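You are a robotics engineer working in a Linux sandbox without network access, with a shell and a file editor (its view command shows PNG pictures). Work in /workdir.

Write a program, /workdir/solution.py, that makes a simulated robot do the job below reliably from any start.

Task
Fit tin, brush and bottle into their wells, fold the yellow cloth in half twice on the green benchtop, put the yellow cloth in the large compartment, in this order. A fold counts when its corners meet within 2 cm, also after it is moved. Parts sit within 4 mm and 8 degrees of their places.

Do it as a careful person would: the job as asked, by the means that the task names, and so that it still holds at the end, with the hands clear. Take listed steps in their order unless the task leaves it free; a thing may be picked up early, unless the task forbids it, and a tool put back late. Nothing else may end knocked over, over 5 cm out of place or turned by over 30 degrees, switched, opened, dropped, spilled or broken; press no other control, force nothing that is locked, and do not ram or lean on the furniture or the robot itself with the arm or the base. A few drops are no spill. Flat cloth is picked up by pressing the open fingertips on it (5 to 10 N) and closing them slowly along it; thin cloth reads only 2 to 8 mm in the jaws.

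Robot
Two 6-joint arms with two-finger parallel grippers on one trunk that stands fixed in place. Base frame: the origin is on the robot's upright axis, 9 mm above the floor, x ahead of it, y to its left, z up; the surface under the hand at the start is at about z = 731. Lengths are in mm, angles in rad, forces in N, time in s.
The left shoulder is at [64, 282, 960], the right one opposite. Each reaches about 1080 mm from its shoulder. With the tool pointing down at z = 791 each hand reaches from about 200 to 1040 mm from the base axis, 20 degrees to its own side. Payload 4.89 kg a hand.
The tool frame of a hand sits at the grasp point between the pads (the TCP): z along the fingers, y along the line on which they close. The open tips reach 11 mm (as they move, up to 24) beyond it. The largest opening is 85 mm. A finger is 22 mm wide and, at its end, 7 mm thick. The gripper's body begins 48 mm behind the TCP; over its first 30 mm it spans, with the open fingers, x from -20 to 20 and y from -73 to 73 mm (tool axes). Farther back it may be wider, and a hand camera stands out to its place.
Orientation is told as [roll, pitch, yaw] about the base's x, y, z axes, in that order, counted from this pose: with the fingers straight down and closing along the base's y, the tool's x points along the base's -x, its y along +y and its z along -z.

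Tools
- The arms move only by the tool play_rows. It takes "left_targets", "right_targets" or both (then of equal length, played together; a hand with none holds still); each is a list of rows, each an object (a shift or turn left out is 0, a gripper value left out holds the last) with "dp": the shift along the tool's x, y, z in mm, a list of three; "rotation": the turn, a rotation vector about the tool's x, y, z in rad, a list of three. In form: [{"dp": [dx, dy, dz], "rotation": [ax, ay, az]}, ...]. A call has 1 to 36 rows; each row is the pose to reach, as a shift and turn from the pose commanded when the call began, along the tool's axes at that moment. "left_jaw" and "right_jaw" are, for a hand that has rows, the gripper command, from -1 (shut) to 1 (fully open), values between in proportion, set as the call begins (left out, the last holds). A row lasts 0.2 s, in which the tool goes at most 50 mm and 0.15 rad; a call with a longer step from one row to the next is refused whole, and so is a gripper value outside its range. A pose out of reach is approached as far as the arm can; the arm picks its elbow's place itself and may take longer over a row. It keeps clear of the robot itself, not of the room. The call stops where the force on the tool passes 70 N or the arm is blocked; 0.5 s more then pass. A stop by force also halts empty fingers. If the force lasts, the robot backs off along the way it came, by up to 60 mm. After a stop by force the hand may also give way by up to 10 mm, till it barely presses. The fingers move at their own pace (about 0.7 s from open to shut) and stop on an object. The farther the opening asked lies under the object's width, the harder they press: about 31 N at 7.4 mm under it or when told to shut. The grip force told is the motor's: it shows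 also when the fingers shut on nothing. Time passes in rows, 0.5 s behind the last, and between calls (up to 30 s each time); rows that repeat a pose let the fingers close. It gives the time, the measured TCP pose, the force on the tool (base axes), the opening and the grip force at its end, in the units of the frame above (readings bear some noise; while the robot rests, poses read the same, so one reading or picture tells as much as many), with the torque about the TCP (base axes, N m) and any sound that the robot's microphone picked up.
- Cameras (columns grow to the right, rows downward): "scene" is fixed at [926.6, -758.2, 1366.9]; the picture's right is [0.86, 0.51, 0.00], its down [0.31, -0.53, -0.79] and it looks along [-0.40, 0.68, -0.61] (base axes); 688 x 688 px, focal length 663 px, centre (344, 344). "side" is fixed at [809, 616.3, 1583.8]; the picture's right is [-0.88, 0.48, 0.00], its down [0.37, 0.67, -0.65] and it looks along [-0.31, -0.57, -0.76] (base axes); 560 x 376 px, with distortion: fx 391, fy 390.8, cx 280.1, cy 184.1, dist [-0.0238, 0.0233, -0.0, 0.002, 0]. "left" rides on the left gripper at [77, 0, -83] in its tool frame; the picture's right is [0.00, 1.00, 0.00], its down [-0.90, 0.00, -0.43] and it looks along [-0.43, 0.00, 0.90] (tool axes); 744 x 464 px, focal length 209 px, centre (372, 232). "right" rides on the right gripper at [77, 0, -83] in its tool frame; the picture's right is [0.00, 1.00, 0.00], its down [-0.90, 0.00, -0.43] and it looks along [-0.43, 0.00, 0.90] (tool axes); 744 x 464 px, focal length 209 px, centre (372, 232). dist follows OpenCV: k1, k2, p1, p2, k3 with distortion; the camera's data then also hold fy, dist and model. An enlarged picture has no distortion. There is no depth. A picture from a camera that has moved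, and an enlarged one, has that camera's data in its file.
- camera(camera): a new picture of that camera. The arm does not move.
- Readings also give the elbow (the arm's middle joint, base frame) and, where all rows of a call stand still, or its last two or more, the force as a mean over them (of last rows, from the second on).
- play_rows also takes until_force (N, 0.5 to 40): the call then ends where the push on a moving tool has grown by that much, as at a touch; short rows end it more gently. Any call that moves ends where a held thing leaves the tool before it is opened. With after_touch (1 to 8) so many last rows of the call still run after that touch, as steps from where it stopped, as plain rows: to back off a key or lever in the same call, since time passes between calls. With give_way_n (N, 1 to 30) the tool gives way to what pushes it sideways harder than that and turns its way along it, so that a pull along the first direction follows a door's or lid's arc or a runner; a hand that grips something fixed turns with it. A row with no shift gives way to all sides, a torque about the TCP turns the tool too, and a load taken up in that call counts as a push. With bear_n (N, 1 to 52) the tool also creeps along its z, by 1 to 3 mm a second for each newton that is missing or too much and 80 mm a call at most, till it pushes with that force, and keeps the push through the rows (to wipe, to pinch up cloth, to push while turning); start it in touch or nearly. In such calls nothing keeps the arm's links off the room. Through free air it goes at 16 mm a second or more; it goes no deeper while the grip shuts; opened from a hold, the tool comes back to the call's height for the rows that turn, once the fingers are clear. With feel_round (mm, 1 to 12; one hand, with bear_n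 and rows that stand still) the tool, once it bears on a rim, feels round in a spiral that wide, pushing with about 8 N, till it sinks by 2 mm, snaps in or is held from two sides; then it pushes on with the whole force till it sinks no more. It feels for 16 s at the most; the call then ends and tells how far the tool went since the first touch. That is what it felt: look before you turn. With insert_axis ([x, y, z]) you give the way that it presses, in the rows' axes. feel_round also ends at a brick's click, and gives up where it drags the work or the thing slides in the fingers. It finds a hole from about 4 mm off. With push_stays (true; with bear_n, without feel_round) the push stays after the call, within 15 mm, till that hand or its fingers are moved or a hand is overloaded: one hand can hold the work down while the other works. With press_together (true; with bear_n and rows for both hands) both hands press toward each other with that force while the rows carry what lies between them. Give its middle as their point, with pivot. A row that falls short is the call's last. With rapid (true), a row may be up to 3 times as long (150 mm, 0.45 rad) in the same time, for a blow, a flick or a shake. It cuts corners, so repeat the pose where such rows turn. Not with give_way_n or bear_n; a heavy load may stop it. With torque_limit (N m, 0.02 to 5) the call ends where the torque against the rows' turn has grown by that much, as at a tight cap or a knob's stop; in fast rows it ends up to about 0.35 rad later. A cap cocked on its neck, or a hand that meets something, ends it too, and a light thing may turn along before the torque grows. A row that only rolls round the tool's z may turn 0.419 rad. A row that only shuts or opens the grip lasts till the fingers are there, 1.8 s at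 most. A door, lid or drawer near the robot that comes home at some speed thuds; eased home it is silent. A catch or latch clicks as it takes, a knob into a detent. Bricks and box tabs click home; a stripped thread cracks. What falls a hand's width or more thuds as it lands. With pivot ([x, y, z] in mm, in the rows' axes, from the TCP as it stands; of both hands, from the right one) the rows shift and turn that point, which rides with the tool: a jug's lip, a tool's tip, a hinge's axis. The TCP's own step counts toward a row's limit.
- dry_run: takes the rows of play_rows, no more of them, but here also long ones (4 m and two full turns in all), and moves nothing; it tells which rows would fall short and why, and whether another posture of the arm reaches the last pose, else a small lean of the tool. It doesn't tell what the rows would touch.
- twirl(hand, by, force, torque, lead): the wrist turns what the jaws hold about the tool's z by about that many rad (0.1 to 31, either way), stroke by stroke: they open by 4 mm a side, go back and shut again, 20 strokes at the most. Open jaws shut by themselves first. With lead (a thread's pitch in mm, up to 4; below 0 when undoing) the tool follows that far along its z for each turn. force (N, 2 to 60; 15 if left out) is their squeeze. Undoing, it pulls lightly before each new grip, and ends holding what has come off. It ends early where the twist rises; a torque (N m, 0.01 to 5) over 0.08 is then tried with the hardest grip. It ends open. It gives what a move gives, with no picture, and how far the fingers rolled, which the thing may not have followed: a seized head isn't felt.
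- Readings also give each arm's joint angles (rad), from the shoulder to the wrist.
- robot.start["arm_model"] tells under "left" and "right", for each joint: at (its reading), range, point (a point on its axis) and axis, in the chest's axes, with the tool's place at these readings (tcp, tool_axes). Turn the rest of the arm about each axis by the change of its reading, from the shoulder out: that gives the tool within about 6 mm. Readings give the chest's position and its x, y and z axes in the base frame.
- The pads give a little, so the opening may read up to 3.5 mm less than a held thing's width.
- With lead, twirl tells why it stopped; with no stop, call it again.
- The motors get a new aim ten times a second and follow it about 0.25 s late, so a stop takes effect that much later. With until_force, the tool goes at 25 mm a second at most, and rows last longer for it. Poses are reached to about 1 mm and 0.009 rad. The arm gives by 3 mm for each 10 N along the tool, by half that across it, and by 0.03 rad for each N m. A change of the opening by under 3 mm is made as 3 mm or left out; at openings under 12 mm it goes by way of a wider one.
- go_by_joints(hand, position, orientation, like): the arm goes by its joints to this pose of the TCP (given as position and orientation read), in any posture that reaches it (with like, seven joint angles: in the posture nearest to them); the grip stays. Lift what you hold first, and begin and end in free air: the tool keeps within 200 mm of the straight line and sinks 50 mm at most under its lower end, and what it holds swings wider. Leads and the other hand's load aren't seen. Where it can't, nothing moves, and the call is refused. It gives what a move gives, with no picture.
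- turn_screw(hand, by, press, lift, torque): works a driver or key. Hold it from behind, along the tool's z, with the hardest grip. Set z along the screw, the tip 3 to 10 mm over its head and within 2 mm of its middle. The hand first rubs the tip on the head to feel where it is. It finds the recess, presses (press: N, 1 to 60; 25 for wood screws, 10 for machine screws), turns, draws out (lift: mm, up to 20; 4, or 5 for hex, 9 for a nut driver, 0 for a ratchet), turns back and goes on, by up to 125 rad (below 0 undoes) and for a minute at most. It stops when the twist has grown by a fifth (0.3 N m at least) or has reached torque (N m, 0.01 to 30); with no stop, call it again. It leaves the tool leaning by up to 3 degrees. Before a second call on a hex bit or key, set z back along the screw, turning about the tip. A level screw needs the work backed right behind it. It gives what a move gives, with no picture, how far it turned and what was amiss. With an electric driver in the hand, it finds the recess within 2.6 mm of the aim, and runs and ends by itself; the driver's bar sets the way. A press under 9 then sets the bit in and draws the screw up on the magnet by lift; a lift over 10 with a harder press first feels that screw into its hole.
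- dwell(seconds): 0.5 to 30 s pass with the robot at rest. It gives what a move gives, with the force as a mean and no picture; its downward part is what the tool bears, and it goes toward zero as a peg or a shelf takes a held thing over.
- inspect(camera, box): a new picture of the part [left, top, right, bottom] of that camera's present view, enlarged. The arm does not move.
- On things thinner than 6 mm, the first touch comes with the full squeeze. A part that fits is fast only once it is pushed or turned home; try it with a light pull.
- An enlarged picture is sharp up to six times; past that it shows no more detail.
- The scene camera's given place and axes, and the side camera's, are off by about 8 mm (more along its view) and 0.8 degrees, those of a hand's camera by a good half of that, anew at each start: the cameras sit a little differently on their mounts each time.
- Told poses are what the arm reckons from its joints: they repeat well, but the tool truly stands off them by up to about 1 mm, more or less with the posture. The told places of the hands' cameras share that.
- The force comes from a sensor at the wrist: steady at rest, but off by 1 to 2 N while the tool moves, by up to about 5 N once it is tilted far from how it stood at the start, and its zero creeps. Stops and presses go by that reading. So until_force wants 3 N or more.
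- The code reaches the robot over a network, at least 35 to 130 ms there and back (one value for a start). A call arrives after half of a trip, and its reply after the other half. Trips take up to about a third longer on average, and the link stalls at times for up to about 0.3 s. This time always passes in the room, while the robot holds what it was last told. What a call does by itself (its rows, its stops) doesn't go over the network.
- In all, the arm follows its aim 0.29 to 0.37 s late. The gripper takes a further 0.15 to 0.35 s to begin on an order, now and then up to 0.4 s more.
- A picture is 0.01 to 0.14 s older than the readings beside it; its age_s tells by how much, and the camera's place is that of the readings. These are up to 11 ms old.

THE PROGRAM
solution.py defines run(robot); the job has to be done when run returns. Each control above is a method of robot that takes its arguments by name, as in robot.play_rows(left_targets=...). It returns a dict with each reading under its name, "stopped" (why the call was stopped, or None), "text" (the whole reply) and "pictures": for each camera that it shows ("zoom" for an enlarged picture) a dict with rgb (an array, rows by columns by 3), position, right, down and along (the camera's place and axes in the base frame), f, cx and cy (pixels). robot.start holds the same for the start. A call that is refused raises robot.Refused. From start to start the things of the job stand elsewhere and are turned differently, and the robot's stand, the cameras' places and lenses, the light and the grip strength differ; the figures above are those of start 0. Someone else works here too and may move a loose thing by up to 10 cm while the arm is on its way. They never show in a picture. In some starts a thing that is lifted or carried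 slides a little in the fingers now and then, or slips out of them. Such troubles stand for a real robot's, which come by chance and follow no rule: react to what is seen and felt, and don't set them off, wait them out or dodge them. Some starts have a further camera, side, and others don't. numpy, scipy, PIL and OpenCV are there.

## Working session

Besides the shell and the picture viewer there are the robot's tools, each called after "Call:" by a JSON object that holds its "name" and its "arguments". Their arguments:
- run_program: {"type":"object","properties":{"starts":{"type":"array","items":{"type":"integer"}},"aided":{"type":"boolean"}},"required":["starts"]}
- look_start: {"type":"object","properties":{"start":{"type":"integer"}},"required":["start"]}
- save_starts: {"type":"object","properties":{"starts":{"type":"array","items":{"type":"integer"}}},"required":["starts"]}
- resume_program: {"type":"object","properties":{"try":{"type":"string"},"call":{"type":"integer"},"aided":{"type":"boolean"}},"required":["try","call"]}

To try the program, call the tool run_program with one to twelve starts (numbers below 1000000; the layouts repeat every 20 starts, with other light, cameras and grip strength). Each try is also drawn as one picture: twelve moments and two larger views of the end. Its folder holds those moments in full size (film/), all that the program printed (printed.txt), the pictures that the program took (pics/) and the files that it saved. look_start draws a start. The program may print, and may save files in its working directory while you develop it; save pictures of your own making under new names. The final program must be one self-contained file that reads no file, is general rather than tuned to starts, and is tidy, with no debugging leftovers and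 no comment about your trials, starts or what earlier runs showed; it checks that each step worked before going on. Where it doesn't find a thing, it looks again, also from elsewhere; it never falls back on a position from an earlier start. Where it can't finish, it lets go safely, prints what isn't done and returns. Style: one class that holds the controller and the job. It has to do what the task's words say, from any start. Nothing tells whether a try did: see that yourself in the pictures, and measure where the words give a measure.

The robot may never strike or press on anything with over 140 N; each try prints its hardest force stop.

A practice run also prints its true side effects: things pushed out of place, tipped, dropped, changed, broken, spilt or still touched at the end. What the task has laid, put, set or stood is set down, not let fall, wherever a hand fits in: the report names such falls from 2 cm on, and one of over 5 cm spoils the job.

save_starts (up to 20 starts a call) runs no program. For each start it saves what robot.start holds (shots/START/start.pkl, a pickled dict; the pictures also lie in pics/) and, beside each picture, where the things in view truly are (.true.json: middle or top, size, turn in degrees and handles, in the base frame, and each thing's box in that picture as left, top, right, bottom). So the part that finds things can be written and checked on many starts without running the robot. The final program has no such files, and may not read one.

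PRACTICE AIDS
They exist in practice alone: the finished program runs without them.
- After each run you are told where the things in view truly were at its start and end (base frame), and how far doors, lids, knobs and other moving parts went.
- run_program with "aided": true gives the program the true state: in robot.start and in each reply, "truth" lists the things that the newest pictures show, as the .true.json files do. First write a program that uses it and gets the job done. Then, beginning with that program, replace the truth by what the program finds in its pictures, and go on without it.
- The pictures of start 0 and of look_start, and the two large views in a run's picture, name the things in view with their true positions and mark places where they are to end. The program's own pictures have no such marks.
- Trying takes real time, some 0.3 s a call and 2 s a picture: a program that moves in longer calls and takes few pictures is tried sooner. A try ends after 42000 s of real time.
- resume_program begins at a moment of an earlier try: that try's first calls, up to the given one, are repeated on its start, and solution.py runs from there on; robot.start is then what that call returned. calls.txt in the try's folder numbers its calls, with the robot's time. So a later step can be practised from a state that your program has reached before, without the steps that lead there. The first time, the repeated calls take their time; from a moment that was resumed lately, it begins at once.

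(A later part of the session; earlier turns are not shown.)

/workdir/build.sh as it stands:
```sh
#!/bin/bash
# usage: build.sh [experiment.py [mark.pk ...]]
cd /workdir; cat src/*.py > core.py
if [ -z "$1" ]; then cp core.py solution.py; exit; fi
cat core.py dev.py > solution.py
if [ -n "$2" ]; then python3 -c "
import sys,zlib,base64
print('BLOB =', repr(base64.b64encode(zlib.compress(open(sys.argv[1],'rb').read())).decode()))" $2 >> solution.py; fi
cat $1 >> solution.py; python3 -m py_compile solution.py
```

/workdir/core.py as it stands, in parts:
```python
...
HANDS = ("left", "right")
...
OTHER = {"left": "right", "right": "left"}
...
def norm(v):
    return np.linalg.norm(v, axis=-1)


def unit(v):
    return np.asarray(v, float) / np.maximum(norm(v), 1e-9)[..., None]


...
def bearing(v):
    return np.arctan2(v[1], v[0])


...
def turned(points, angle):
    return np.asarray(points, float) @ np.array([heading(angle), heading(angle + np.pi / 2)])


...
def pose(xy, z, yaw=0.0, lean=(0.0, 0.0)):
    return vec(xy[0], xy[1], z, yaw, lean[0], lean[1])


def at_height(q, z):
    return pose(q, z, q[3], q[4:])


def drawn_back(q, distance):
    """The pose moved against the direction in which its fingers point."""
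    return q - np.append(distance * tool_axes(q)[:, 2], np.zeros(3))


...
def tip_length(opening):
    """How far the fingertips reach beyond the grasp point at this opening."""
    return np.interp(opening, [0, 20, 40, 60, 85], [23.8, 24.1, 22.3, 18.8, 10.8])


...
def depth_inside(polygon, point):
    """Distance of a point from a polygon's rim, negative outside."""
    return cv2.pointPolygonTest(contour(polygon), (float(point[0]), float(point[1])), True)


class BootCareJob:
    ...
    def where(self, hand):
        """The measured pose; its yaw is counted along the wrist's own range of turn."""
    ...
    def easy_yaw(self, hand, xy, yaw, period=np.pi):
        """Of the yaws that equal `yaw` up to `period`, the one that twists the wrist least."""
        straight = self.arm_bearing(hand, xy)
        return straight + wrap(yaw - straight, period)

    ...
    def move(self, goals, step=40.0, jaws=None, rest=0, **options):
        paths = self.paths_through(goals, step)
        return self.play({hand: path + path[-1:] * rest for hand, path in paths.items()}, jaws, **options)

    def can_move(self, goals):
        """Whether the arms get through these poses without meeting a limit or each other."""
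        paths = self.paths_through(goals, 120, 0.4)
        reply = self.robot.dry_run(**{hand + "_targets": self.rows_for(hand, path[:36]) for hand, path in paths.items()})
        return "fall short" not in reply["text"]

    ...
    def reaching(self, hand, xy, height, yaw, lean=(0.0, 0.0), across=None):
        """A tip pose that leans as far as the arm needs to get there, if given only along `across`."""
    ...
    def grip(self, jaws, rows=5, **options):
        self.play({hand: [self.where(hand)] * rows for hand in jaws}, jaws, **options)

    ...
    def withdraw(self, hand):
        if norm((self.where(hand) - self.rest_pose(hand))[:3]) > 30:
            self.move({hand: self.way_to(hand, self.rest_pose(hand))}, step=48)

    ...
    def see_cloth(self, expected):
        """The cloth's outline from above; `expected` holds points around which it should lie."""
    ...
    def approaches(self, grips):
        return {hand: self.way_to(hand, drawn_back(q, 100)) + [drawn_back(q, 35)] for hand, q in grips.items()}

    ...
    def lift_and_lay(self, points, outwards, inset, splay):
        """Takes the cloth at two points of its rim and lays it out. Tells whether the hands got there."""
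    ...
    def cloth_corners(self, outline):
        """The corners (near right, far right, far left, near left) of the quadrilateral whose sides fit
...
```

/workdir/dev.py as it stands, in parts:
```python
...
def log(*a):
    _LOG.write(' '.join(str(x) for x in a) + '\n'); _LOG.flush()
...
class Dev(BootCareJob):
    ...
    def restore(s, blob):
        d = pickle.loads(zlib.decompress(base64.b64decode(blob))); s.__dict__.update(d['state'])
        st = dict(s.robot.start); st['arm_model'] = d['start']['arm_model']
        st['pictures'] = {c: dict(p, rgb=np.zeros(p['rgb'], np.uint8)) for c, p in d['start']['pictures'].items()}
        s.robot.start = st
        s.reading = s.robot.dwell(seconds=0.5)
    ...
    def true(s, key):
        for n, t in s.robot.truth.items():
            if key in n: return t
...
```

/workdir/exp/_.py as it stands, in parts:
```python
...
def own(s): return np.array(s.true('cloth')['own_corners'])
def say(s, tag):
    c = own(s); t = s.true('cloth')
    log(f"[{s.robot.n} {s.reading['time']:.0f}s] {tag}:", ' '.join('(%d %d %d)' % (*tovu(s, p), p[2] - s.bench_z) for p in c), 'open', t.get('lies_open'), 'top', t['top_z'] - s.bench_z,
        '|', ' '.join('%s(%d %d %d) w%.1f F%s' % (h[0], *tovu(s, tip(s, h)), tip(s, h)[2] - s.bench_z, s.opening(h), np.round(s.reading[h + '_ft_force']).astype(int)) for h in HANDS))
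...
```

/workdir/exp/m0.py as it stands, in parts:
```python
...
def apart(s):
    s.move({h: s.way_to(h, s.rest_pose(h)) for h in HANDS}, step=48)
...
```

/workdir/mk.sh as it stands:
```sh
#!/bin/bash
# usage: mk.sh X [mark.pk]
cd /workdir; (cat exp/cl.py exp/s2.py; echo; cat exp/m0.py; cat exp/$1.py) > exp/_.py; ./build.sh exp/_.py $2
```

```bash
cd /workdir && cat src/60_fold.py src/90_job.py dev.py exp/s2.py exp/m0.py exp/b1.py exp/b2.py
```

```text
    # ------------------------------------------------------ folding the cloth

    def fold_paths(self, fold, hands, carried, targets, splays):
        """For each hand: the pinch at its corner, the arc to the target, and the stroke that unrolls the hem."""
        way = unit((targets - carried).sum(axis=0))
        across = turned(way, np.pi / 2)
        across *= np.sign(across @ (carried[1] - carried[0]))
        paths = {}
        for hand, corner, target, inward, splay in zip(hands, carried, targets, (across, -across), splays):
            start = corner + fold["inset"] * inward + PINCH_DEPTH * way
            end = target + fold["inset"] * inward + (fold["beyond"] - PINCH_DEPTH) * way
            yaw = self.easy_yaw(hand, (start + end) / 2, bearing(inward), 2 * np.pi)
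            apex = 0.42 * norm(end - start)
            arc = ((0.03, 25), (0.3, 0.85 * apex), (0.5, apex), (0.7, 0.75 * apex), (0.9, 35), (1, fold["low"]))
            stops = [(start + share * (end - start), height) for share, height in arc]
            stops.append((end + (PINCH_DEPTH + 5) * way, fold["lowest"]))
            paths[hand] = [self.reaching(hand, start - PINCH_GAP / 2 * way, 0, yaw, splay * inward + fold["tilt"] * way,
                                         across=across)]
            paths[hand] += [self.reaching(hand, xy, height, yaw, splay * inward) for xy, height in stops]
        return paths

    def plan_fold(self, fold, carried, targets):
        """Paths along which the two arms get past each other, with the hands as upright as can be."""
        for splay in (0.0, 0.3, 0.4, 0.5, 0.6)[int(norm(carried[0] - carried[1]) < 250):]:
            for share in (0.5, 0.0, 1.0):
                for hands in (HANDS, HANDS[::-1]):
                    paths = self.fold_paths(fold, hands, carried, targets, (splay * share, splay * (1 - share)))
                    approaches = self.approaches({hand: path[0] for hand, path in paths.items()})
                    if self.can_move({hand: approaches[hand] + paths[hand] for hand in HANDS}):
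                        self.dev_note("plan", (splay, share, hands))
                        return paths
        return None

    def fold_over(self, fold, corners):
        """Lays two corners of the cloth, one in each hand, on the other two and presses them down."""
        carried, targets = corners[fold["carried"]], corners[fold["targets"]]
        for hand in HANDS:
            self.withdraw(hand)
        paths = self.plan_fold(fold, carried, targets)
        if paths is None:
            return False
        way = unit((targets - carried).sum(axis=0))
        if len(self.pinch({hand: path[0] for hand, path in paths.items()}, PINCH_GAP, way)) < 2:
            self.release(HANDS)
            return False
        self.move({hand: path[1:-1] for hand, path in paths.items()}, step=15, rest=1)
        self.dev_note("down", 0)
        self.grip(dict.fromkeys(HANDS, 20))
        self.move({hand: path[-1] for hand, path in paths.items()}, step=5)
        self.grip(dict.fromkeys(HANDS, 20), rows=6, bear_n=6)
        self.dev_note("say", "pressed")
        self.move({hand: at_height(self.where(hand), self.bench_z + 130) for hand in HANDS}, step=15)
        return True

    def stow(self, corners, gap=50, depth=39):
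        """Takes the folded cloth by its spine and draws it over the rim into the large compartment."""
        spine, leftward = (corners[0] + corners[1]) / 2, unit(corners[2] + corners[3] - corners[0] - corners[1])
        yaw = self.easy_yaw("right", spine, bearing(leftward) + np.pi / 2)
        if not self.pinch({"right": self.reaching("right", spine + (depth - gap / 2) * leftward, 0, yaw, 0.12 * leftward)}, gap, leftward):
            self.release(["right"])
            return False
        middle, inward = placed(COMPARTMENT_MIDDLE, self.box), heading(self.box[2] - np.pi / 2)
        turn = wrap(bearing(-inward) - bearing(leftward))
        self.move({"right": [self.tip_pose(spine, 25, yaw)] + [
            self.tip_pose(middle + along * inward, height, yaw + turn)
            for along, height in ((-150, 48), (-40, 48), (10, 30), (90 - depth, 18))]}, step=15, rest=1)
        self.release(["right"])
        return True
    # ------------------------------------------------------------------- job

    def run(self):
        self.survey()
        for name in PARTS:
            self.fit_into_well(name)


def run(robot):
    BootCareJob(robot).run()


# ---------------- development harness (not part of the final program)
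import pickle, time, traceback, functools, base64, zlib
np.set_printoptions(precision=2, suppress=True, linewidth=220)
_LOG = open('log.txt', 'w')
def log(*a):
    _LOG.write(' '.join(str(x) for x in a) + '\n'); _LOG.flush()
def brief(x):
    if isinstance(x, dict) and 'image' in x: return f"<view {x.get('n')}>"
    if isinstance(x, dict): return '{' + ', '.join(f'{k}:{brief(v)}' for k, v in x.items()) + '}'
    if isinstance(x, np.ndarray): return str(x).replace('\n', '') if x.size <= 16 else f'<{x.shape}>'
    if isinstance(x, (tuple, list)): return '(' + ', '.join(brief(v) for v in x[:8]) + ')'
    if isinstance(x, (float, np.floating)): return '%.2f' % x
    if callable(x): return 'fn'
    return str(x)
class Spy:
    def __init__(s, robot):
        s.robot = robot; s.start = robot.start; s.Refused = robot.Refused; s.n = 0; s.truth = {}; s.pic = None; s.note(robot.start)
    def note(s, r):
        for x in r.get('truth') or []: s.truth[x['name']] = x
        if r.get('pictures'): s.pic = list(r['pictures'].values())[0]
    def __getattr__(s, name):
        def call(**kw):
            r = getattr(s.robot, name)(**kw); s.n += 1; s.note(r)
            if r.get('stopped') and 'as much as was asked' not in r['stopped']: log('   STOP', s.n, r['stopped'])
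            extra = [l for l in r['text'].split('\n') if 'sound' in l or 'heard' in l or 'short' in l or 'felt' in l]
            if extra and name != 'dry_run': log('   TEXT', s.n, [l[:10] + l[l.find('('):][:75] if '(' in l else l for l in extra])
            return r
        return call
class Dev(BootCareJob):
    depth = 0
    def __init__(s, robot):
        super().__init__(Spy(robot))
    def state(s): return {k: v for k, v in s.__dict__.items() if k not in ('robot', 'reading', 'depth') and not callable(v)}
    def mark(s, tag):
        pickle.dump(dict(state=s.state(), call=s.robot.n, start={k: ({c: {a: (b if a != 'rgb' else b.shape) for a, b in p.items()} for c, p in v.items()} if k == 'pictures' else v) for k, v in s.robot.start.items() if k in ('arm_model', 'pictures')}), open(f'mark_{tag}.pk', 'wb')); log('MARK', tag, 'call', s.robot.n)
    def restore(s, blob):
        d = pickle.loads(zlib.decompress(base64.b64decode(blob))); s.__dict__.update(d['state'])
        st = dict(s.robot.start); st['arm_model'] = d['start']['arm_model']
        st['pictures'] = {c: dict(p, rgb=np.zeros(p['rgb'], np.uint8)) for c, p in d['start']['pictures'].items()}
        s.robot.start = st
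        s.reading = s.robot.dwell(seconds=0.5)
    def look(s, hand, *a, **k):
        v = super().look(hand, *a, **k); v['n'] = s.robot.n
        cv2.imwrite(f'v{s.robot.n:03d}.png', s.robot.pic['rgb'][:, :, ::-1])
        pickle.dump(dict(view={k: x for k, x in v.items() if k != 'image'}, truth=dict(s.robot.truth), state=s.state(), where={h: s.where(h) for h in HANDS}, width={h: s.opening(h) for h in HANDS}), open(f'v{s.robot.n:03d}.pkl', 'wb'))
        return v
    def true(s, key):
        for n, t in s.robot.truth.items():
            if key in n: return t
    def tell(s, key):
        t = s.true(key)
        return '' if not t else str({k: t[k] for k in ('centre', 'yaw', 'tilt', 'own_corners', 'lies_open', 'top_z', 'top') if k in t}).replace('.0', '').replace("'", '')
def trace(*names):
    for name in names:
        def make(name, f):
            @functools.wraps(f)
            def g(s, *a, **k):
                s.depth += 1
                try: r = f(s, *a, **k)
                finally: s.depth -= 1
                key = next((x for x in a if isinstance(x, str) and x in PARTS), None)
                log(' ' * s.depth + f"[{s.robot.n} {s.reading['time']:.0f}s] {name}({', '.join(brief(x) for x in a)}) -> {brief(r)}", s.tell(key) if key else '')
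                return r
            return g
        setattr(Dev, name, make(name, getattr(Dev, name)))
def guarded(f):
    def run(robot):
        s = Dev(robot); t = time.time()
        try: f(s)
        except Exception: log(traceback.format_exc()); print(traceback.format_exc().strip().split('\n')[-1][:200])
        log('END', s.reading['time'], 'real', time.time() - t, 'cpu', time.process_time())
    return run
def cheat(s):
    t = s.true('benchtop'); s.bench_z = t['top'][2]; a = np.radians(t['yaw'] + 90)
    s.bench = placed(rectangle((345, 610)), vec(*t['top'][:2], a))
    s.box = vec(*(vec(*s.true('care box')['centre'][:2]) + 103 * heading(a)), a)
    s.T = vec(*t['top'][:2], a)
def tplace(s, name):
    t = s.true(name); return vec(*t['centre'][:2], np.radians(t['yaw']))
def gaps(s):
    c = own(s); D = norm(c[:, None] - c[None]); return sorted(round(D[i, j]) for i in range(4) for j in range(i))
def clog(name):
    f = getattr(Dev, name)
    def g(s, *a, **k):
        if name == 'pinch' and getattr(s, 'chosen', None):
            c = own(s); s.picks = ' '.join('%s%d:%d' % (h[0], int(norm(c[:, :2] - i).argmin()), int(norm(c[:, :2] - i).min())) for h, i in s.chosen.items()); s.chosen = None
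        r = f(s, *a, **k)
        if name == 'see_cloth':
            s.last = r; s.k = getattr(s, 'k', 0) + 1; pickle.dump(dict(outline=r, own=own(s), z=s.bench_z, view=s.robot.n, stage=s.stage, open=s.true('cloth')['lies_open'], let_go_at=s.let_go_at), open(f'o{s.robot.n:03d}.pk', 'wb'))
            cs, stray = s.cloth_corners(r)
            if s.k > 11 and not getattr(s, 'folding', 0): s.mark('stuck'); raise RuntimeError('enough')
            log(f"SEE [{s.robot.n} {s.reading['time']:.0f}s]", ' '.join('(%d %d %d)' % (*tovu(s, p), p[2] - s.bench_z) for p in own(s)), 'open', s.true('cloth')['lies_open'], 'quad', norm(cs - np.roll(cs, 1, 0)).round(), 'stray %.0f' % stray, np.round([-depth_inside(r, c) for c in cs]) if stray < 50 else '', gaps(s) if getattr(s, 'folding', 0) else '')
        elif name == 'pinch':
            if getattr(s, 'folding', 0): say(s, name); [tipshot(s, h, f't{s.robot.n:03d}') for h in a[0]]
            else: log('  pinch', s.picks, [s.opening(h) for h in a[0]])
        elif name == 'lay_out': log('  lay_out', r, np.round(norm(s.let_go_at[0] - s.let_go_at[-1])))
        elif name in ('trail', 'smooth_corner'): log('  ' + name)
        elif name == 'see_corner':
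            c = own(s)[:, :2]; log('  corner', a[0], None if r is None else (tovu(s, r) - tovu(s, c[norm(c - r).argmin()])).round(1), 'view', s.robot.n)
        return r
    setattr(Dev, name, g)
for n in ('see_cloth', 'pinch', 'lay_out', 'trail', 'release', 'smooth_corner'): clog(n)
def note(s, tag, x):
    if tag == 'say': return say(s, x)
    if tag != 'down': return log('  ', tag, x)
    say(s, 'down'); snap(s, f'd{s.robot.n:03d}', half=180)
    for h in HANDS: tipshot(s, h, f't{s.robot.n:03d}')
Dev.dev_note = note
def begin(s):
    t = s.true('benchtop'); s.T = vec(*t['top'][:2], np.radians(t['yaw'] + 90))
    s.survey(); clear_parts(s); s.choose_stage(); log('stage', tovu(s, s.stage)); s.mark('parts')
def folds(s, corners):
    s.folding = 1
    log('FOLD1', s.fold_over(FOLDS[0], corners)); corners, _ = s.cloth_corners(s.see_cloth(corners)); s.corners = corners; s.mark('once')
    log('FOLD2', s.fold_over(FOLDS[1], corners)); corners, _ = s.cloth_corners(s.see_cloth(corners)); s.corners = corners; s.mark('twice')
    log('STOW', s.stow(corners)); s.see_cloth(s.box_outline())
import os
RUN = int(os.path.basename(os.getcwd())[:3]); START = int(os.path.basename(os.getcwd()).split('start')[1])
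def rel(s, tag):
    c = own(s); p = np.column_stack([tovu(s, c), c[:, 2] - s.bench_z])[s.order]; p[:, :2] -= p[0, :2]
    log('REL', tag, ' '.join('(%d %d %d)' % tuple(x.round()) for x in p), 'xy %d' % norm(p[:, None, :2] - p[None, :, :2]).max(), '3d %d' % norm(p[:, None] - p[None]).max())
def apart(s):
    s.move({h: s.way_to(h, s.rest_pose(h)) for h in HANDS}, step=48)
def quadof(s):
    apart(s); s.corners, _ = s.cloth_corners(s.see_cloth(np.array(s.true('cloth')['corners'])[:, :2])); return s.corners
def fold1(s, c, gap=36, inset=40):
    way = unit(c[0] + c[3] - c[1] - c[2]); left = turned(way, -np.pi / 2)
    o = own(s)[:, :2]; s.order = [int(norm(o - c[i]).argmin()) for i in (3, 2, 1, 0)]
    P = dict(left=(c[2] + c[3]) / 2, right=(c[0] + c[1]) / 2); left = unit(P['left'] - P['right']); P = {h: P[h] - SIDE[h] * inset * left for h in HANDS}; w = norm(P['left'] - P['right'])
    G = {h: s.tip_pose(P[h], 0, bearing(left) - np.pi / 2 - SIDE[h] * np.pi / 2) for h in HANDS}; apart(s)
    for lean in (0.9, 0.7, 0.5, 0.3, 0):
        paths = {h: [up(G[h], 90)] + [s.reaching(h, placed((x - 70, SIDE[h] * w / 2), s.stage), z, s.stage[2] - SIDE[h] * np.pi / 2, k * lean * heading(s.stage[2])) for x, z, k in ((150, 165, 0), (140, 148, 0), (100, 110, 0.1), (30, 30, 0.9), (0, 12, 1))] for h in HANDS}
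        if s.can_move({h: s.approaches(G)[h] + paths[h] + [drawn_back(paths[h][-1], 50)] for h in HANDS}): break
    s.pinch(G, gap); s.move(paths, step=15, rest=1); s.release(HANDS); log('lean', lean); rel(s, 'fold1')
def fold2(s, c, insets, end_lean, press=False, beyond=4, gap=40, depth=31, tilt=0.08):
    carried, targets = c[[1, 0]], c[[2, 3]]; way = unit((targets - carried).sum(0)); near = turned(way, np.pi / 2); apart(s)
    def paths_for(hands, splays, lean):
        paths = {}
        for hand, corner, target, inward, inset, splay in zip(hands, carried, targets, (near, -near), insets, splays):
            if inset is None: continue
            start = corner + inset * inward + depth * way; end = target + inset * inward + (beyond - depth) * way
            yaw = s.easy_yaw(hand, (start + end) / 2, bearing(inward), 2 * np.pi); apex = 0.42 * norm(end - start)
            arc = ((0.03, 25, 0), (0.3, 0.85 * apex, 0), (0.5, apex, 0), (0.7, 0.75 * apex, 0.5), (0.9, 38, 1), (1, 20, 1))
            paths[hand] = [s.reaching(hand, start - gap / 2 * way, 0, yaw, splay * inward + tilt * way, across=near)] + [s.reaching(hand, start + k * (end - start), z, yaw, splay * inward - l * lean * way) for k, z, l in arc]
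            paths[hand].append(drawn_back(paths[hand][-1], 50) if lean else s.reaching(hand, end + (depth + 5) * way, 9, yaw, splay * inward))
        return paths
    def options():
        for lean in (end_lean, 0.6, 0.45, 0) if end_lean else (0,):
            if None in insets:
                for hands in (HANDS, HANDS[::-1]): yield hands, (0, 0), lean
            else:
                for splay in (0.3, 0.4, 0.5, 0.6)[int(sum(insets) > 40):]:
                    for share in (0.5, 0.2, 0.8):
                        for hands in (HANDS, HANDS[::-1]): yield hands, (splay * share, splay * (1 - share)), lean
    for o in options():
        paths = paths_for(*o); G = {h: p[0] for h, p in paths.items()}
        if s.can_move({h: s.approaches(G)[h] + p for h, p in paths.items()}): break
    else: raise RuntimeError('no plan')
    log('plan', o); s.pinch(G, gap, way); rel(s, 'pinch2')
    s.move({h: p[1:-1] for h, p in paths.items()}, step=15, rest=1); say(s, 'down'); rel(s, 'down')
    if o[2]: s.release(list(G))
    else:
        s.grip(dict.fromkeys(G, 20)); s.move({h: p[-1] for h, p in paths.items()}, step=5)
        if press: s.grip(dict.fromkeys(G, 20), rows=6, bear_n=6)
        s.move({h: at_height(s.where(h), s.bench_z + 130) for h in G}, step=15)
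    rel(s, 'fold2')
def dpat(s, corner, out, force=8):
    h = 'left'; yaw = s.easy_yaw(h, corner, bearing(out) + np.pi / 2)
    s.travel(h, s.tip_pose(corner - 45 * out, 32, yaw), 0)
    s.move({h: [s.tip_pose(corner - 35 * out, 20, yaw), s.tip_pose(corner - 10 * out, 11, yaw)]}, step=5)
    s.grip({h: 0}, rows=7, bear_n=force); s.move({h: s.tip_pose(corner - 10 * out, 60, yaw)}, step=12, rest=1); rel(s, 'patted')
def stow2(s, corners, gap=36, depth=24, tilt=0.12, force=7):
    spine, leftward = (corners[0] + corners[1]) / 2, unit(corners[2] + corners[3] - corners[0] - corners[1])
    yaw = s.easy_yaw("right", spine, bearing(leftward) + np.pi / 2)
    s.pinch({"right": s.reaching("right", spine + (depth - gap / 2) * leftward, 0, yaw, tilt * leftward)}, gap, leftward, force)
    middle, inward = placed(COMPARTMENT_MIDDLE, s.box), heading(s.box[2] - np.pi / 2)
    turn = wrap(bearing(-inward) - bearing(leftward))
    path = [s.tip_pose(spine, 25, yaw)] + [s.tip_pose(middle + along * inward, height, yaw + turn) for along, height in ((-150, 48), (-40, 48), (10, 30), (90 - depth, 18))]
    s.move({"right": path}, step=15, rest=1); s.release(["right"]); rel(s, 'stowed'); s.see_cloth(s.box_outline())
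def reopen(s, corners):
    out = unit(corners[2] - corners[0]); h = 'left'; s.chosen = None
    if s.pinch({h: s.pinch_pose(h, corners[2], out, 50)}, 36, None, 6):
        s.trail(h, placed((30, -160), s.stage), placed((30, 200), s.stage), 380)
    else: s.release([h])

@guarded
def run(s):
    s.restore(BLOB); folds(s, s.corners)
VAR = [dict(insets=(20, 12), end_lean=0, press=True), dict(insets=(46, 11), end_lean=0), dict(insets=(52, None), end_lean=0.85), dict(insets=(46, 11), end_lean=0.8)]
@guarded
def run(s):
    s.restore(BLOB) if 'BLOB' in globals() else begin(s)
    expected = s.heap; t0 = s.reading['time']
    for cycle in range(5):
        s.folding = 0; s.k = 0
        if cycle or 'BLOB' not in globals(): s.corners = s.spread(expected)
        s.mark(f'flat{cycle}'); s.folding = 1
        fold1(s, s.corners); c = quadof(s); s.mark(f'once{cycle}')
        v = (START + cycle + 3) % len(VAR); log('VARIANT', v)
        fold2(s, c, **VAR[v]); c = quadof(s); dpat(s, c[2], unit(c[2] - c[0])); s.mark(f'twice{cycle}')
        if s.reading['time'] > 1050 or 'BLOB' in globals(): break
        reopen(s, c); expected = s.stage_corners()
    stow2(s, c)
```

```bash
cd /workdir && cat exp/cl.py; cat src/30_survey.py
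```

```text
def quick_parts(s):
    for name in PARTS:
        part = PARTS[name]
        for _ in range(5):
            p = tplace(s, name); w = s.well(name); t = s.true(name)
            if norm((p - w)[:2]) < 4 or t['tilt'] > 10 or t['foot_top_z'][0] > s.bench_z + 2: break
            for n in PARTS:
                if n not in s.seated: s.places[n] = tplace(s, n)
            h = s.hand_for(p)
            g = pose(p, s.bench_z + part['tips'] + tip_length(part['width']), s.grasp_yaw(h, name, p))
            s.travel(h, at_height(g, g[2] + 65), part['width'] + 16)
            if norm((tplace(s, name) - p)[:2]) > 3: continue
            s.move({h: g}, step=15); s.grip({h: 0})
            if h == 'left': s.hand_over(name)
            else: s.insert(name, vec(0, 0, 0))
        s.seated.append(name); log(name, s.tell(name), s.well(name))
def vu(s, v, u): return placed((v, u), s.T)
def tovu(s, p): return turned(np.asarray(p)[..., :2] - s.T[:2], -s.T[2])
def own(s): return np.array(s.true('cloth')['own_corners'])
def say(s, tag):
    c = own(s); t = s.true('cloth')
    log(f"[{s.robot.n} {s.reading['time']:.0f}s] {tag}:", ' '.join('(%d %d %d)' % (*tovu(s, p), p[2] - s.bench_z) for p in c), 'open', t.get('lies_open'), 'top', t['top_z'] - s.bench_z,
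        '|', ' '.join('%s(%d %d %d) w%.1f F%s' % (h[0], *tovu(s, tip(s, h)), tip(s, h)[2] - s.bench_z, s.opening(h), np.round(s.reading[h + '_ft_force']).astype(int)) for h in HANDS))
def tip(s, h):
    q = s.where(h); return q[:3] + 23.8 * tool_axes(q)[:, 2]
def tips(s, xy, height, yaw, lean=(0, 0)):
    q = pose(xy, s.bench_z + height, yaw, lean); q[:3] -= 23.8 * tool_axes(q)[:, 2]; return q
def reaching(s, h, xy, height, yaw, lean=(0, 0)):
    for k in np.arange(0, 0.9, 0.03):
        q = tips(s, xy, height, yaw, lean + k * unit(xy - s.arm_base(h)))
        if s.spare_reach(h, q) > 15: break
    return q
def up(q, d): return at_height(q, q[2] + d)
def pinch(s, grips, gap=40, force=7, steps=(0,), drop=100):
    s.move({h: s.way_to(h, up(q, drop)) for h, q in grips.items()}, jaws={h: gap for h in grips})
    for h, q in grips.items():
        s.move({h: up(q, 12)}, step=15 if drop < 60 else 5, **({} if drop < 60 else dict(until_force=4)))
    s.grip({h: gap for h in grips}, rows=6, bear_n=force)
    for w in steps: s.grip({h: w for h in grips}, rows=6 if len(steps) == 1 else 3, bear_n=force)
def snap(s, tag, cam='scene', half=330, at=None):
    if cam not in s.robot.start['pictures']: cam = 'scene'
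    p = s.robot.start['pictures'][cam]
    c = vec(*s.true('cloth')['centre']) if at is None else at; d = c - p['position']; z = d @ p['along']
    x, y, r = p['cx'] + p['f'] * (d @ p['right']) / z, p['cy'] + p['f'] * (d @ p['down']) / z, p['f'] * half / z
    H, W = p['rgb'].shape[:2]
    box = [int(np.clip(x - r, 0, W - 40)), int(np.clip(y - r * .8, 0, H - 40)), int(np.clip(x + r, 40, W)), int(np.clip(y + r * .8, 40, H))]
    cv2.imwrite(f'{tag}.png', s.robot.inspect(camera=cam, box=box)['pictures']['zoom']['rgb'][:, :, ::-1])
def overhead(s, xy, h='left', height=420, half=260):
    s.travel(h, s.vantage(h, xy, height, s.easy_yaw(h, xy, s.T[2])), OPEN, rest=1)
    return s.look(h, placed(rectangle((half * .8, half)), vec(*xy, s.T[2])), s.bench_z)
def clear_parts(s):
    spots = [vu(s, v, u) for v, u in ((-300, 570), (-200, 570), (-300, 470), (-100, 570), (0, 570), (100, 570))]
    for name in PARTS:
        part = PARTS[name]
        for _ in range(3):
            p = tplace(s, name); t = s.true(name)
            if tovu(s, p)[1] > 330: break
            for n in PARTS: s.places[n] = tplace(s, n)
            g = pose(p, s.bench_z + 4 + tip_length(part['width']), s.grasp_yaw('left', name, p))
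            s.travel('left', at_height(g, g[2] + 75), part['width'] + 16)
            if norm((tplace(s, name) - p)[:2]) > 3: continue
            s.move({'left': g}, step=15); s.grip({'left': 0})
            spot = next(x for x in spots if min(norm(x - tplace(s, n)[:2]) for n in PARTS) > 85)
            e = pose(spot, g[2] + 20, s.arm_bearing('left', spot))
            s.move({'left': [up(g, 100), up(e, 80), e]}); s.grip({'left': 85}, rows=3); s.rise('left', 130)
def one_drag(s, h, g, yaw, path):
    pinch(s, {h: reaching(s, h, g, 0, s.easy_yaw(h, g, yaw))}); say(s, 'pinched1')
    y = s.where(h)[3]
    s.move({h: [up(s.where(h), 40)] + [reaching(s, h, p[:2], p[2], y) for p in path]}, step=25); say(s, 'dragged')
def both(s, v, half, height, u0=30, turn=0.0):
    return {h: reaching(s, h, vu(s, v, u0 + SIDE[h] * half), height, s.T[2] + turn * SIDE[h]) for h in HANDS}
def tipshot(s, h, tag):
    cv2.imwrite(f'{tag}.png', s.robot.inspect(camera=h, box=[300, 215, 444, 305])['pictures']['zoom']['rgb'][:, :, ::-1])
def dry(s, goals):
    call = {}
    for h, q in goals.items():
        start = s.where(h); axes = tool_axes(start); way = np.vstack([start, q]); rows = []
        for a, b in zip(way, way[1:]): rows += [a + (b - a) * k for k in (0.5, 1)]
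        call[h + '_targets'] = [dict(dp=(axes.T @ (p[:3] - start[:3])).tolist(), rotation=Rotation.from_matrix(axes.T @ tool_axes(p)).as_rotvec().tolist()) for p in rows]
    return s.robot.robot.dry_run(**call)['text']
def fold(s, pairs, od=15, oe=20, gap=40, apex=0.42, short=15, low=8, tilt=0.0, spread=(0, 0), tag='f', lean_end=0.0):
    c = own(s)[:, :2]; grips = {}; info = {}
    hands = list(pairs)
    P = {h: pairs[h][0](c) for h in hands}; Q = {h: pairs[h][1](c) for h in hands}
    for h, sp in zip(hands, spread):
        o = hands[1 - hands.index(h)]
        d = unit(Q[h] - P[h]); e = unit(P[o] - P[h]); g = P[h] + od * d + oe * e
        n = turned(d, np.pi / 2); n = n * np.sign(n @ e)
        grips[h] = tips(s, g, 0, s.easy_yaw(h, g, bearing(n), 2 * np.pi), sp * n); info[h] = (d, n, sp * n)
    log(dry(s, {h: [up(q, 100), q] for h, q in grips.items()}))
    pinch(s, grips, gap=gap, drop=50); say(s, 'pinched')
    c = own(s)[:, :2]; path = {}
    for h in hands:
        d, n, lean = info[h]; start = tip(s, h)[:2]; end = pairs[h][1](c) + oe * n - short * d; L = norm(end - start)
        path[h] = [tips(s, start + (end - start) * k, z, grips[h][3], lean + k * lean_end * d) for k, z in ((0.03, 25), (0.3, apex * L * 0.85), (0.5, apex * L), (0.7, apex * L * 0.75), (0.9, 40))]
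    s.move(path, step=20, rest=1); say(s, 'near')
    for h in hands: s.look(h)
    c = own(s)[:, :2]
    s.move({h: tips(s, pairs[h][1](c) + oe * info[h][1] - short * info[h][0], low, grips[h][3], info[h][2] + lean_end * info[h][0]) for h in hands}, step=10, rest=1); say(s, 'down')
    for h in hands: tipshot(s, h, f'{tag}_{h}_a')
    s.grip({h: 40 for h in hands}); say(s, 'open')
    for h in hands: tipshot(s, h, f'{tag}_{h}_b')
    s.move({h: at_height(s.where(h), s.bench_z + 90) for h in hands}, step=10); say(s, 'up')
def packet(s):
    c = own(s); t = np.array(s.true('cloth')['corners'])
    D = norm(c[:, None] - c[None]); log('   own gaps', [round(D[i, j]) for i in range(4) for j in range(i)], 'outline', [tuple(tovu(s, p).round()) for p in t].__repr__().replace('np.float64', '').replace('.0', ''))
def fold_one(s, h, P, Q, od=15, gap=40, apex=0.42, short=18, low=10, tag='g', lean_end=0.0, force=7):
    d = unit(Q - P); g = P + od * d; yaw = s.easy_yaw(h, g, bearing(d) + np.pi / 2)
    c0 = own(s)[:, :2]; far = np.argsort(norm(c0 - Q))[:2]
    pinch(s, {h: tips(s, g, 0, yaw)}, gap=gap, drop=50, force=force); say(s, 'pinched'); tipshot(s, h, f'{tag}_0')
    start = tip(s, h)[:2]; end = Q + (own(s)[far, :2] - c0[far]).mean(0) - short * d; L = norm(end - start)
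    path = [tips(s, start + (end - start) * k, z, yaw, k * lean_end * d) for k, z in ((0.03, 25), (0.3, apex * L * 0.85), (0.5, apex * L), (0.7, apex * L * 0.75), (0.9, 45))]
    s.move({h: path[:3]}, step=20, rest=1); say(s, 'apex'); snap(s, f'{tag}_1', half=200)
    s.move({h: path[3:]}, step=20, rest=1); say(s, 'near'); s.look(h)
    end = Q + (own(s)[far, :2] - c0[far]).mean(0) - short * d
    s.move({h: tips(s, end, low, yaw, lean_end * d)}, step=10, rest=1); say(s, 'down'); snap(s, f'{tag}_2', half=150)
    s.grip({h: 60}); say(s, 'open')
    s.move({h: at_height(s.where(h), s.bench_z + 110)}, step=10); say(s, 'up'); packet(s); snap(s, f'{tag}_3', half=150)
def pat(s, h, xy, yaw, force=5):
    s.move({h: s.way_to(h, tips(s, xy, 35, yaw))}, jaws={h: 0}); s.touch_down(h, s.bench_z + 20, force, 5); s.grip({h: 0}, rows=3, bear_n=force); say(s, 'pressed')
    s.move({h: tips(s, xy, 60, yaw)}, step=15, rest=2); say(s, 'patted'); packet(s)
def stow(s, h, P, d, od=18, gap=50, tag='h', L=155):
    g = P + od * d; yaw = s.easy_yaw(h, g, bearing(d) + np.pi / 2)
    s.move({OTHER[h]: s.way_to(OTHER[h], s.rest_pose(OTHER[h]))})
    pinch(s, {h: tips(s, g, 0, yaw)}, gap=gap, drop=70); say(s, 'pinched'); tipshot(s, h, f'{tag}_0')
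    mid = placed(COMPARTMENT_MIDDLE, s.box); D = heading(s.box[2] + wrap(bearing(d) - s.box[2] + np.pi / 4, 2 * np.pi) // (np.pi / 2) * (np.pi / 2)); y2 = yaw + wrap(bearing(D) - bearing(d))
    s.move({h: [tips(s, g + 15 * d, 40, yaw), tips(s, g + 90 * d, 140, yaw), tips(s, g + 110 * d, 215, yaw)]}, step=20, rest=1); say(s, 'hang'); packet(s); snap(s, f'{tag}_1', half=200)
    s.move({h: tips(s, mid + 80 * D, 215, y2)}, step=25, rest=2); say(s, 'over'); packet(s)
    s.move({h: [tips(s, mid + x * D, z, y2) for x, z in ((80, 160), (55, 135), (-20, 65), (-55, 22))]}, step=15, rest=1); say(s, 'laid'); snap(s, f'{tag}_2', half=200)
    s.grip({h: 50}); s.move({h: at_height(s.where(h), s.bench_z + 130)}, step=15); say(s, 'up'); packet(s); snap(s, f'{tag}_3', half=200)
def fold2h(s, P, Q, track, od=12, oe=20, gap=40, apex=0.42, low=8, spread=0.0, tag='f', outward=True, bias=0):
    """P, Q: {hand: corner}; track: {hand: own corner index whose shift tells the target's shift}"""
    grips = {}; info = {}; c0 = own(s)[:, :2]
    for h in HANDS:
        d = unit(Q[h] - P[h]); e = unit(P[OTHER[h]] - P[h]); g = P[h] + od * d + oe * e
        n = turned(d, np.pi / 2); n = n * np.sign(n @ e); yaw = s.easy_yaw(h, g, bearing(n), 2 * np.pi if outward else np.pi)
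        for k in np.arange(spread, 0.6, 0.03) if spread else np.arange(0, -0.6, -0.03):
            grips[h] = tips(s, g, 0, yaw, k * n)
            if s.spare_reach(h, grips[h]) > 12: break
        info[h] = (d, n, k * n)
    log(dry(s, {h: [up(q, 100), q] for h, q in grips.items()})[:300], [info[h][2] for h in HANDS])
    pinch(s, grips, gap=gap, drop=50); say(s, 'pinched')
    for h in HANDS: tipshot(s, h, f'{tag}_{h}_0')
    path = {}; flap = {}
    T = lambda h: Q[h] + own(s)[track[h], :2] - c0[track[h]]
    for h in HANDS:
        d, n, lean = info[h]; start = tip(s, h)[:2]; flap[h] = norm(Q[h] - P[h]) - (T(h) - start) @ d
        end = T(h) + oe * n - flap[h] * d; L = norm(end - start)
        path[h] = [reaching(s, h, start + (end - start) * k, z, grips[h][3], lean) for k, z in ((0.03, 25), (0.3, apex * L * 0.85), (0.5, apex * L), (0.7, apex * L * 0.75), (0.9, 40))]
    log('flap', flap)
    s.move(path, step=20, rest=1); say(s, 'near')
    s.move({h: reaching(s, h, T(h) + oe * info[h][1] - (flap[h] + bias) * info[h][0], low, grips[h][3], info[h][2]) for h in HANDS}, step=10, rest=1); say(s, 'down')
    for h in HANDS: tipshot(s, h, f'{tag}_{h}_1')
    s.grip({h: 70 for h in HANDS}); say(s, 'open')
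    for h in HANDS: tipshot(s, h, f'{tag}_{h}_2')
    s.move({h: at_height(s.where(h), s.bench_z + 90) for h in HANDS}, step=10); say(s, 'up'); packet(s)
def drag_in(s, P, d, od=14, gap=50, tag='h'):
    h = 'right'; g = P + od * d; yaw = s.easy_yaw(h, g, bearing(d) + np.pi / 2)
    s.move({OTHER[h]: s.way_to(OTHER[h], s.rest_pose(OTHER[h]))})
    pinch(s, {h: tips(s, g, 0, yaw)}, gap=gap, drop=70); say(s, 'pinched'); tipshot(s, h, f'{tag}_0')
    mid = placed(COMPARTMENT_MIDDLE, s.box); D = heading(s.box[2] + np.pi / 2); y2 = yaw + wrap(bearing(D) - bearing(d))
    s.move({h: [tips(s, g - 10 * d, 25, yaw), tips(s, mid + 150 * D, 48, y2)]}, step=15, rest=1); say(s, 'at rim'); packet(s); snap(s, f'{tag}_1', half=200)
    s.move({h: [tips(s, mid + 40 * D, 48, y2), tips(s, mid - 10 * D, 30, y2)]}, step=15, rest=1); say(s, 'over'); packet(s); snap(s, f'{tag}_2', half=200)
    s.move({h: [tips(s, mid - 55 * D, 18, y2)]}, step=15, rest=1); say(s, 'laid'); packet(s)
    s.grip({h: 50}); s.move({h: at_height(s.where(h), s.bench_z + 130)}, step=15); say(s, 'up'); packet(s); snap(s, f'{tag}_3', half=200)
def quad(s):
    t = np.array(s.true('cloth')['corners'])[:, :2]; m = t.mean(0)
    return {('far' if p[0] > 0 else 'near') + ('L' if p[1] > 0 else 'R'): x for x, p in zip(t, turned(t - m, -s.T[2]))}
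    # ---------------------------------------------------- bench and box

    def survey(self):
        """Finds the bench, its height and the box, and calibrates both hand cameras on the box."""
        lookouts = {hand: pose((500, SIDE[hand] * 260), self.bench_z + 330, 0.0, (0.15, 0)) for hand in HANDS}
        self.move(lookouts, jaws={hand: OPEN for hand in HANDS}, rest=1)
        views = [self.look(hand) for hand in HANDS]
        self.map_bench(views)
        self.feel_bench(views)
        self.map_bench(views)
        self.box = self.search("the box", self.spot_box, views, "right")
        self.travel("right", self.vantage("right", self.box[:2], 330), OPEN, rest=1)
        self.box = self.search("the box", self.spot_box, [self.look("right")], "right")
        for hand in ("right", "left"):
            if not any(self.calibrate(hand) for _ in range(3)):
                raise RuntimeError(f"the {hand} camera could not be calibrated")
        views = [self.calibrated(view) for view in views]
        self.map_bench(views)
        for view in views[::-1]:
            self.note_things(view)

    def bare_bench(self, views):
        plans = [self.plan_view(view, (750, 0), (550, 1000), self.bench_z, 4.0) for view in views]
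        bare = np.any([self.tints(colours)["bench"] for colours, _ in plans], axis=0)
        return ndimage.binary_opening(bare, iterations=2), plans[0][1]

    def map_bench(self, views):
        patches = self.blobs(*self.bare_bench(views), least=150000)
        if not patches:
            raise RuntimeError("the green benchtop was not found")
        self.bench = cv2.convexHull(patches[0])[:, 0]

    def feel_bench(self, views):
        """Finds the bench's height by touching it in its widest bare area."""
        bare, points = self.bare_bench(views)
        room = ndimage.distance_transform_edt(bare) * (norm(points - self.arm_base("right")) < 820)
        spot = points[np.unravel_index(room.argmax(), room.shape)]
        self.travel("right", pose(spot, self.bench_z + 100, self.arm_bearing("right", spot)), opening=0)
        if not self.touch_down("right", self.bench_z - 20, step=5):
            raise RuntimeError("the benchtop was not felt")
        self.bench_z = self.where("right")[2] - tip_length(self.opening("right"))
        self.rise("right", 130)

    def search(self, name, spot, views=(), first="left"):
        """What `spot` finds in the given views or, failing that, in new ones from all over the bench."""
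        for view in views:
            found = spot(view)
            if found is not None:
                return found
        for x, y, yaw in ((560, 200, 0), (760, 200, 0), (560, 480, 0), (420, 150, 0), (700, 0, 1.2), (700, 400, -1.2)):
            for hand in (first, OTHER[first]):
                self.travel(hand, self.vantage(hand, vec(x, SIDE[hand] * y), 400, yaw), OPEN, rest=1)
                found = spot(self.look(hand))
                if found is not None:
                    return found
        raise RuntimeError(f"{name} was not found")

    def spot_box(self, view):
        """The rough place of the insert: a pale warm rectangle with the dark compartment beside it."""
        z = self.bench_z + BOX_HEIGHT
        colours, points = self.plan_view(view, (700, 0), (450, 900), z, 2.0)
        tints = self.tints(colours)
        for patch in self.blobs(tints["warm"] & ~tints["dark"], points, least=7000):
            corners = cv2.boxPoints(cv2.minAreaRect(patch))
            short, long = sorted((corners[1] - corners[0], corners[2] - corners[1]), key=norm)
            if not (62 < norm(short) < 105 and 175 < norm(long) < 240):
                continue
            for angle in (bearing(short), bearing(-short)):
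                place = vec(*corners.mean(axis=0), angle)
                floor = self.plan_view(view, placed((-120, 0), place), 40, z, 4.0)[0]
                if self.tints(floor)["dark"].mean() > 0.6 and not self.tints(floor)["bench"].mean() > 0.2:
                    return place
        return None

    def insert_outline(self):
        wells = [self.outline(part["well_half"], (0, part["well"]), inward=True)
                 for name, part in PARTS.items() if name not in self.seated]
        return np.vstack([self.outline(INSERT_HALF)] + wells)

    def look_at_insert(self, hand):
        area = placed(rectangle(np.add(INSERT_HALF, 25)), self.box)
        return self.look(hand, area, self.bench_z + BOX_HEIGHT)

    def fit_insert(self, view, rough):
        image = view["image"][..., 0]
        place, z, _, _ = self.fit_outline(view, image, self.outline(INSERT_HALF), rough,
                                          self.bench_z + BOX_HEIGHT, (14, 6))
        return self.fit_outline(view, image, self.insert_outline(), place, z, (3, 2))

    def calibrate(self, hand):
        """Finds how the camera sits on the hand from views of the insert with the wrist turned."""
        views = []
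        for twist, height in ((-1.5, 250), (0.0, 330), (1.5, 250), (0.0, 190)):
            yaw = self.arm_bearing(hand, self.box) + twist
            near = hand == "right"
            self.travel(hand, self.vantage(hand, self.box[:2], height + (0 if near else 90), yaw,
                                           spare=25 if near else 70), OPEN, rest=2)
            views.append(self.look_at_insert(hand))
        z, outline = self.bench_z + BOX_HEIGHT, self.insert_outline()
        start = guess = np.append(np.zeros(6), self.box)
        box_trust = vec(0.01, 0.01, 1.0) if hand == "right" else vec(3.0, 3.0, 300.0)
        trust = np.concatenate([[0.6] * 3, [300.0] * 3, box_trust])
        for _ in range(2):
            edges = [self.fit_insert(self.calibrated(view), guess[6:])[2] for view in views]

            def errors(x):
                return np.concatenate([self.edge_errors(self.remounted(dict(view, **view["told"]), x[:6]),
                                                        found, outline, x[6:], z)
                                       for view, found in zip(views, edges)])

            def weighed(x):
                misses = errors(x)
                return np.append(misses / np.sqrt(np.hypot(1, misses / 0.4)), trust * (x - start) * 0.3)

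            guess = least_squares(weighed, guess, x_scale=[1, 1, 1, 0.005, 0.005, 0.005, 1, 1, 0.01]).x
            self.mount[hand] = guess[:6]
        if np.median(abs(errors(guess)).reshape(len(views), -1), axis=1).max() > 0.8:
            self.mount[hand] = np.zeros(6)
            self.box = self.search("the box", self.spot_box, [self.look(hand)], "right")
            return False
        if hand == "right":
            self.box = guess[6:]
        return True

    def measure_box(self, yaw=None):
        """Measures the box afresh from above its insert, and gives that view."""
        for _ in range(4):
            self.travel("right", self.vantage("right", self.box[:2], 215, yaw), rest=2)
            view = self.look_at_insert("right")
            place, z, _, share = self.fit_insert(view, self.box)
            if share > 0.55 and abs(z - self.bench_z - BOX_HEIGHT) < 4:
                self.box = place
                return view
            self.box = self.search("the box", self.spot_box, [self.look("right")], "right")
        raise RuntimeError("the box could not be measured")
```

```bash
cd /workdir && cat > exp/n0.py <<'EOF'
def offs(s, tag, c):
    o = own(s); out = unit(c - c.mean(0)); r = []
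    for x, d in zip(c, out):
        p = o[norm(o[:, :2] - x).argmin()]; e = turned(p[:2] - x, -bearing(d)); r.append('(%d %d z%d)' % (round(-e[0]), round(e[1]), round(p[2] - s.bench_z)))
    log('OFFS', tag, ' '.join(r))
def iron(s, strokes, tilt=0.03, force=10, steps=7, length=80):
    G = {}
    for h, (start, out) in strokes.items():
        across = turned(out, np.pi / 2); yaw = s.easy_yaw(h, start, bearing(across))
        G[h] = s.reaching(h, start, 0, yaw, tilt * out, across=across)
    if len(G) == 1: s.withdraw(OTHER[next(iter(G))])
    elif not s.can_move(s.approaches(G)):
        for h in strokes: iron(s, {h: strokes[h]}, tilt, force, steps, length)
        return
    s.move(s.approaches(G), jaws=dict.fromkeys(G, 0))
    s.move({h: drawn_back(q, 6) for h, q in G.items()}, step=5, until_force=5)
    s.grip(dict.fromkeys(G, 0), rows=6, bear_n=force)
    W = np.linspace(0, length, steps + 1)
    for a, b in zip(W, W[1:]):
        s.move({h: s.where(h) + pose(strokes[h][1] * (b - a) / 2, min(0, tip_length(b) - tip_length(a))) for h in G}, jaws=dict.fromkeys(G, b), rest=1, bear_n=force)
        if VERBOSE: say(s, 'iron')
    s.move({h: [drawn_back(s.where(h), 20), at_height(s.where(h), s.bench_z + 130)] for h in G}, step=25)
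def look(s, tag):
    o = s.see_cloth(np.array(s.true('cloth')['corners'])[:, :2]); c, stray = s.cloth_corners(o); offs(s, tag, c)
    return o, c, np.array([-depth_inside(o, x) for x in c])
VERBOSE = 0
EOF
cat > exp/n1.py <<'EOF'
@guarded
def run(s):
    global VERBOSE
    s.restore(BLOB); s.k = 0
    o, c, b = look(s, 'start')
    for cycle in range(2):
        out = unit(c - c.mean(0)); P = c - np.maximum(b, 0)[:, None] * out
        s.lift_and_lay(P[1:3], out[1:3], 14, np.pi / 4)
        o, c, b = look(s, 'laid'); out = unit(c - c.mean(0)); VERBOSE = cycle == 0
        for pair in ((3, 0), (2, 1)):
            st = {h: (c[i] - max(60, 2 * b[i] + 16) * out[i], out[i]) for h, i in zip(HANDS, pair) if b[i] > 6}
            if st: apart(s); iron(s, st, length=70)
        o, c, b = look(s, 'ironed')
EOF
sed -i 's#cat exp/m0.py;#cat exp/m0.py exp/n0.py;#' mk.sh && ./mk.sh n1 runs/020_start0/mark_flat.pk && grep -h "REL\|VARIANT" runs/036_start*/log.txt | grep -v "pinch2\|down" | head -70
```

```text
REL fold1 (0 0 0) (14 -4 13) (23 -310 8) (17 -309 6) xy 311 3d 311
VARIANT 3
REL fold2 (0 0 0) (7 -3 12) (13 -12 12) (-101 -90 6) xy 138 3d 138
REL patted (0 0 0) (7 -3 12) (13 -12 11) (-102 -90 5) xy 138 3d 138
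REL stowed (0 0 4) (-4 -2 18) (3 -22 14) (-102 -98 12) xy 141 3d 141
```

Call:
{"name": "resume_program", "arguments": {"try": "020_start0", "call": 259, "aided": true}}

```text
start 0: the program ran to its end; ended at 956 s after 90 calls; force stops 0; side effects: none; picture: runs/038_start0/film.png
truly, at the start (base frame, mm): red balm tin middle [557.0, 405.0, 743.0], turned 30.0 degrees; boot brush middle [581.0, 296.0, 745.0], turned 75.0 degrees; small oil bottle middle [532.0, 163.0, 764.0], turned -27.0 degrees; yellow cloth middle [764.0, 230.0, 752.0], its own corners [[713.0, 371.0, 736.0], [737.0, 219.0, 731.0], [889.0, 146.0, 731.0], [675.0, 188.0, 731.0]], 28% lying open; green benchtop top [816.0, -4.0, 731.0], turned -86.0 degrees; large compartment top [644.0, -351.0, 735.0], turned -86.0 degrees; black care box middle [684.0, -348.0, 746.0], turned -86.0 degrees
truly, at the end (base frame, mm): red balm tin middle [557.0, 405.0, 743.0], turned 30.0 degrees; boot brush middle [476.0, 543.0, 745.0], turned 35.0 degrees; small oil bottle middle [576.0, 549.0, 764.0], turned 20.0 degrees; yellow cloth middle [656.0, 15.0, 732.0], its own corners [[817.0, -135.0, 731.0], [804.0, 177.0, 731.0], [494.0, 163.0, 737.0], [506.0, -143.0, 738.0]], 99% lying open; green benchtop top [816.0, -4.0, 731.0], turned -86.0 degrees; large compartment top [644.0, -351.0, 735.0], turned -86.0 degrees
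```

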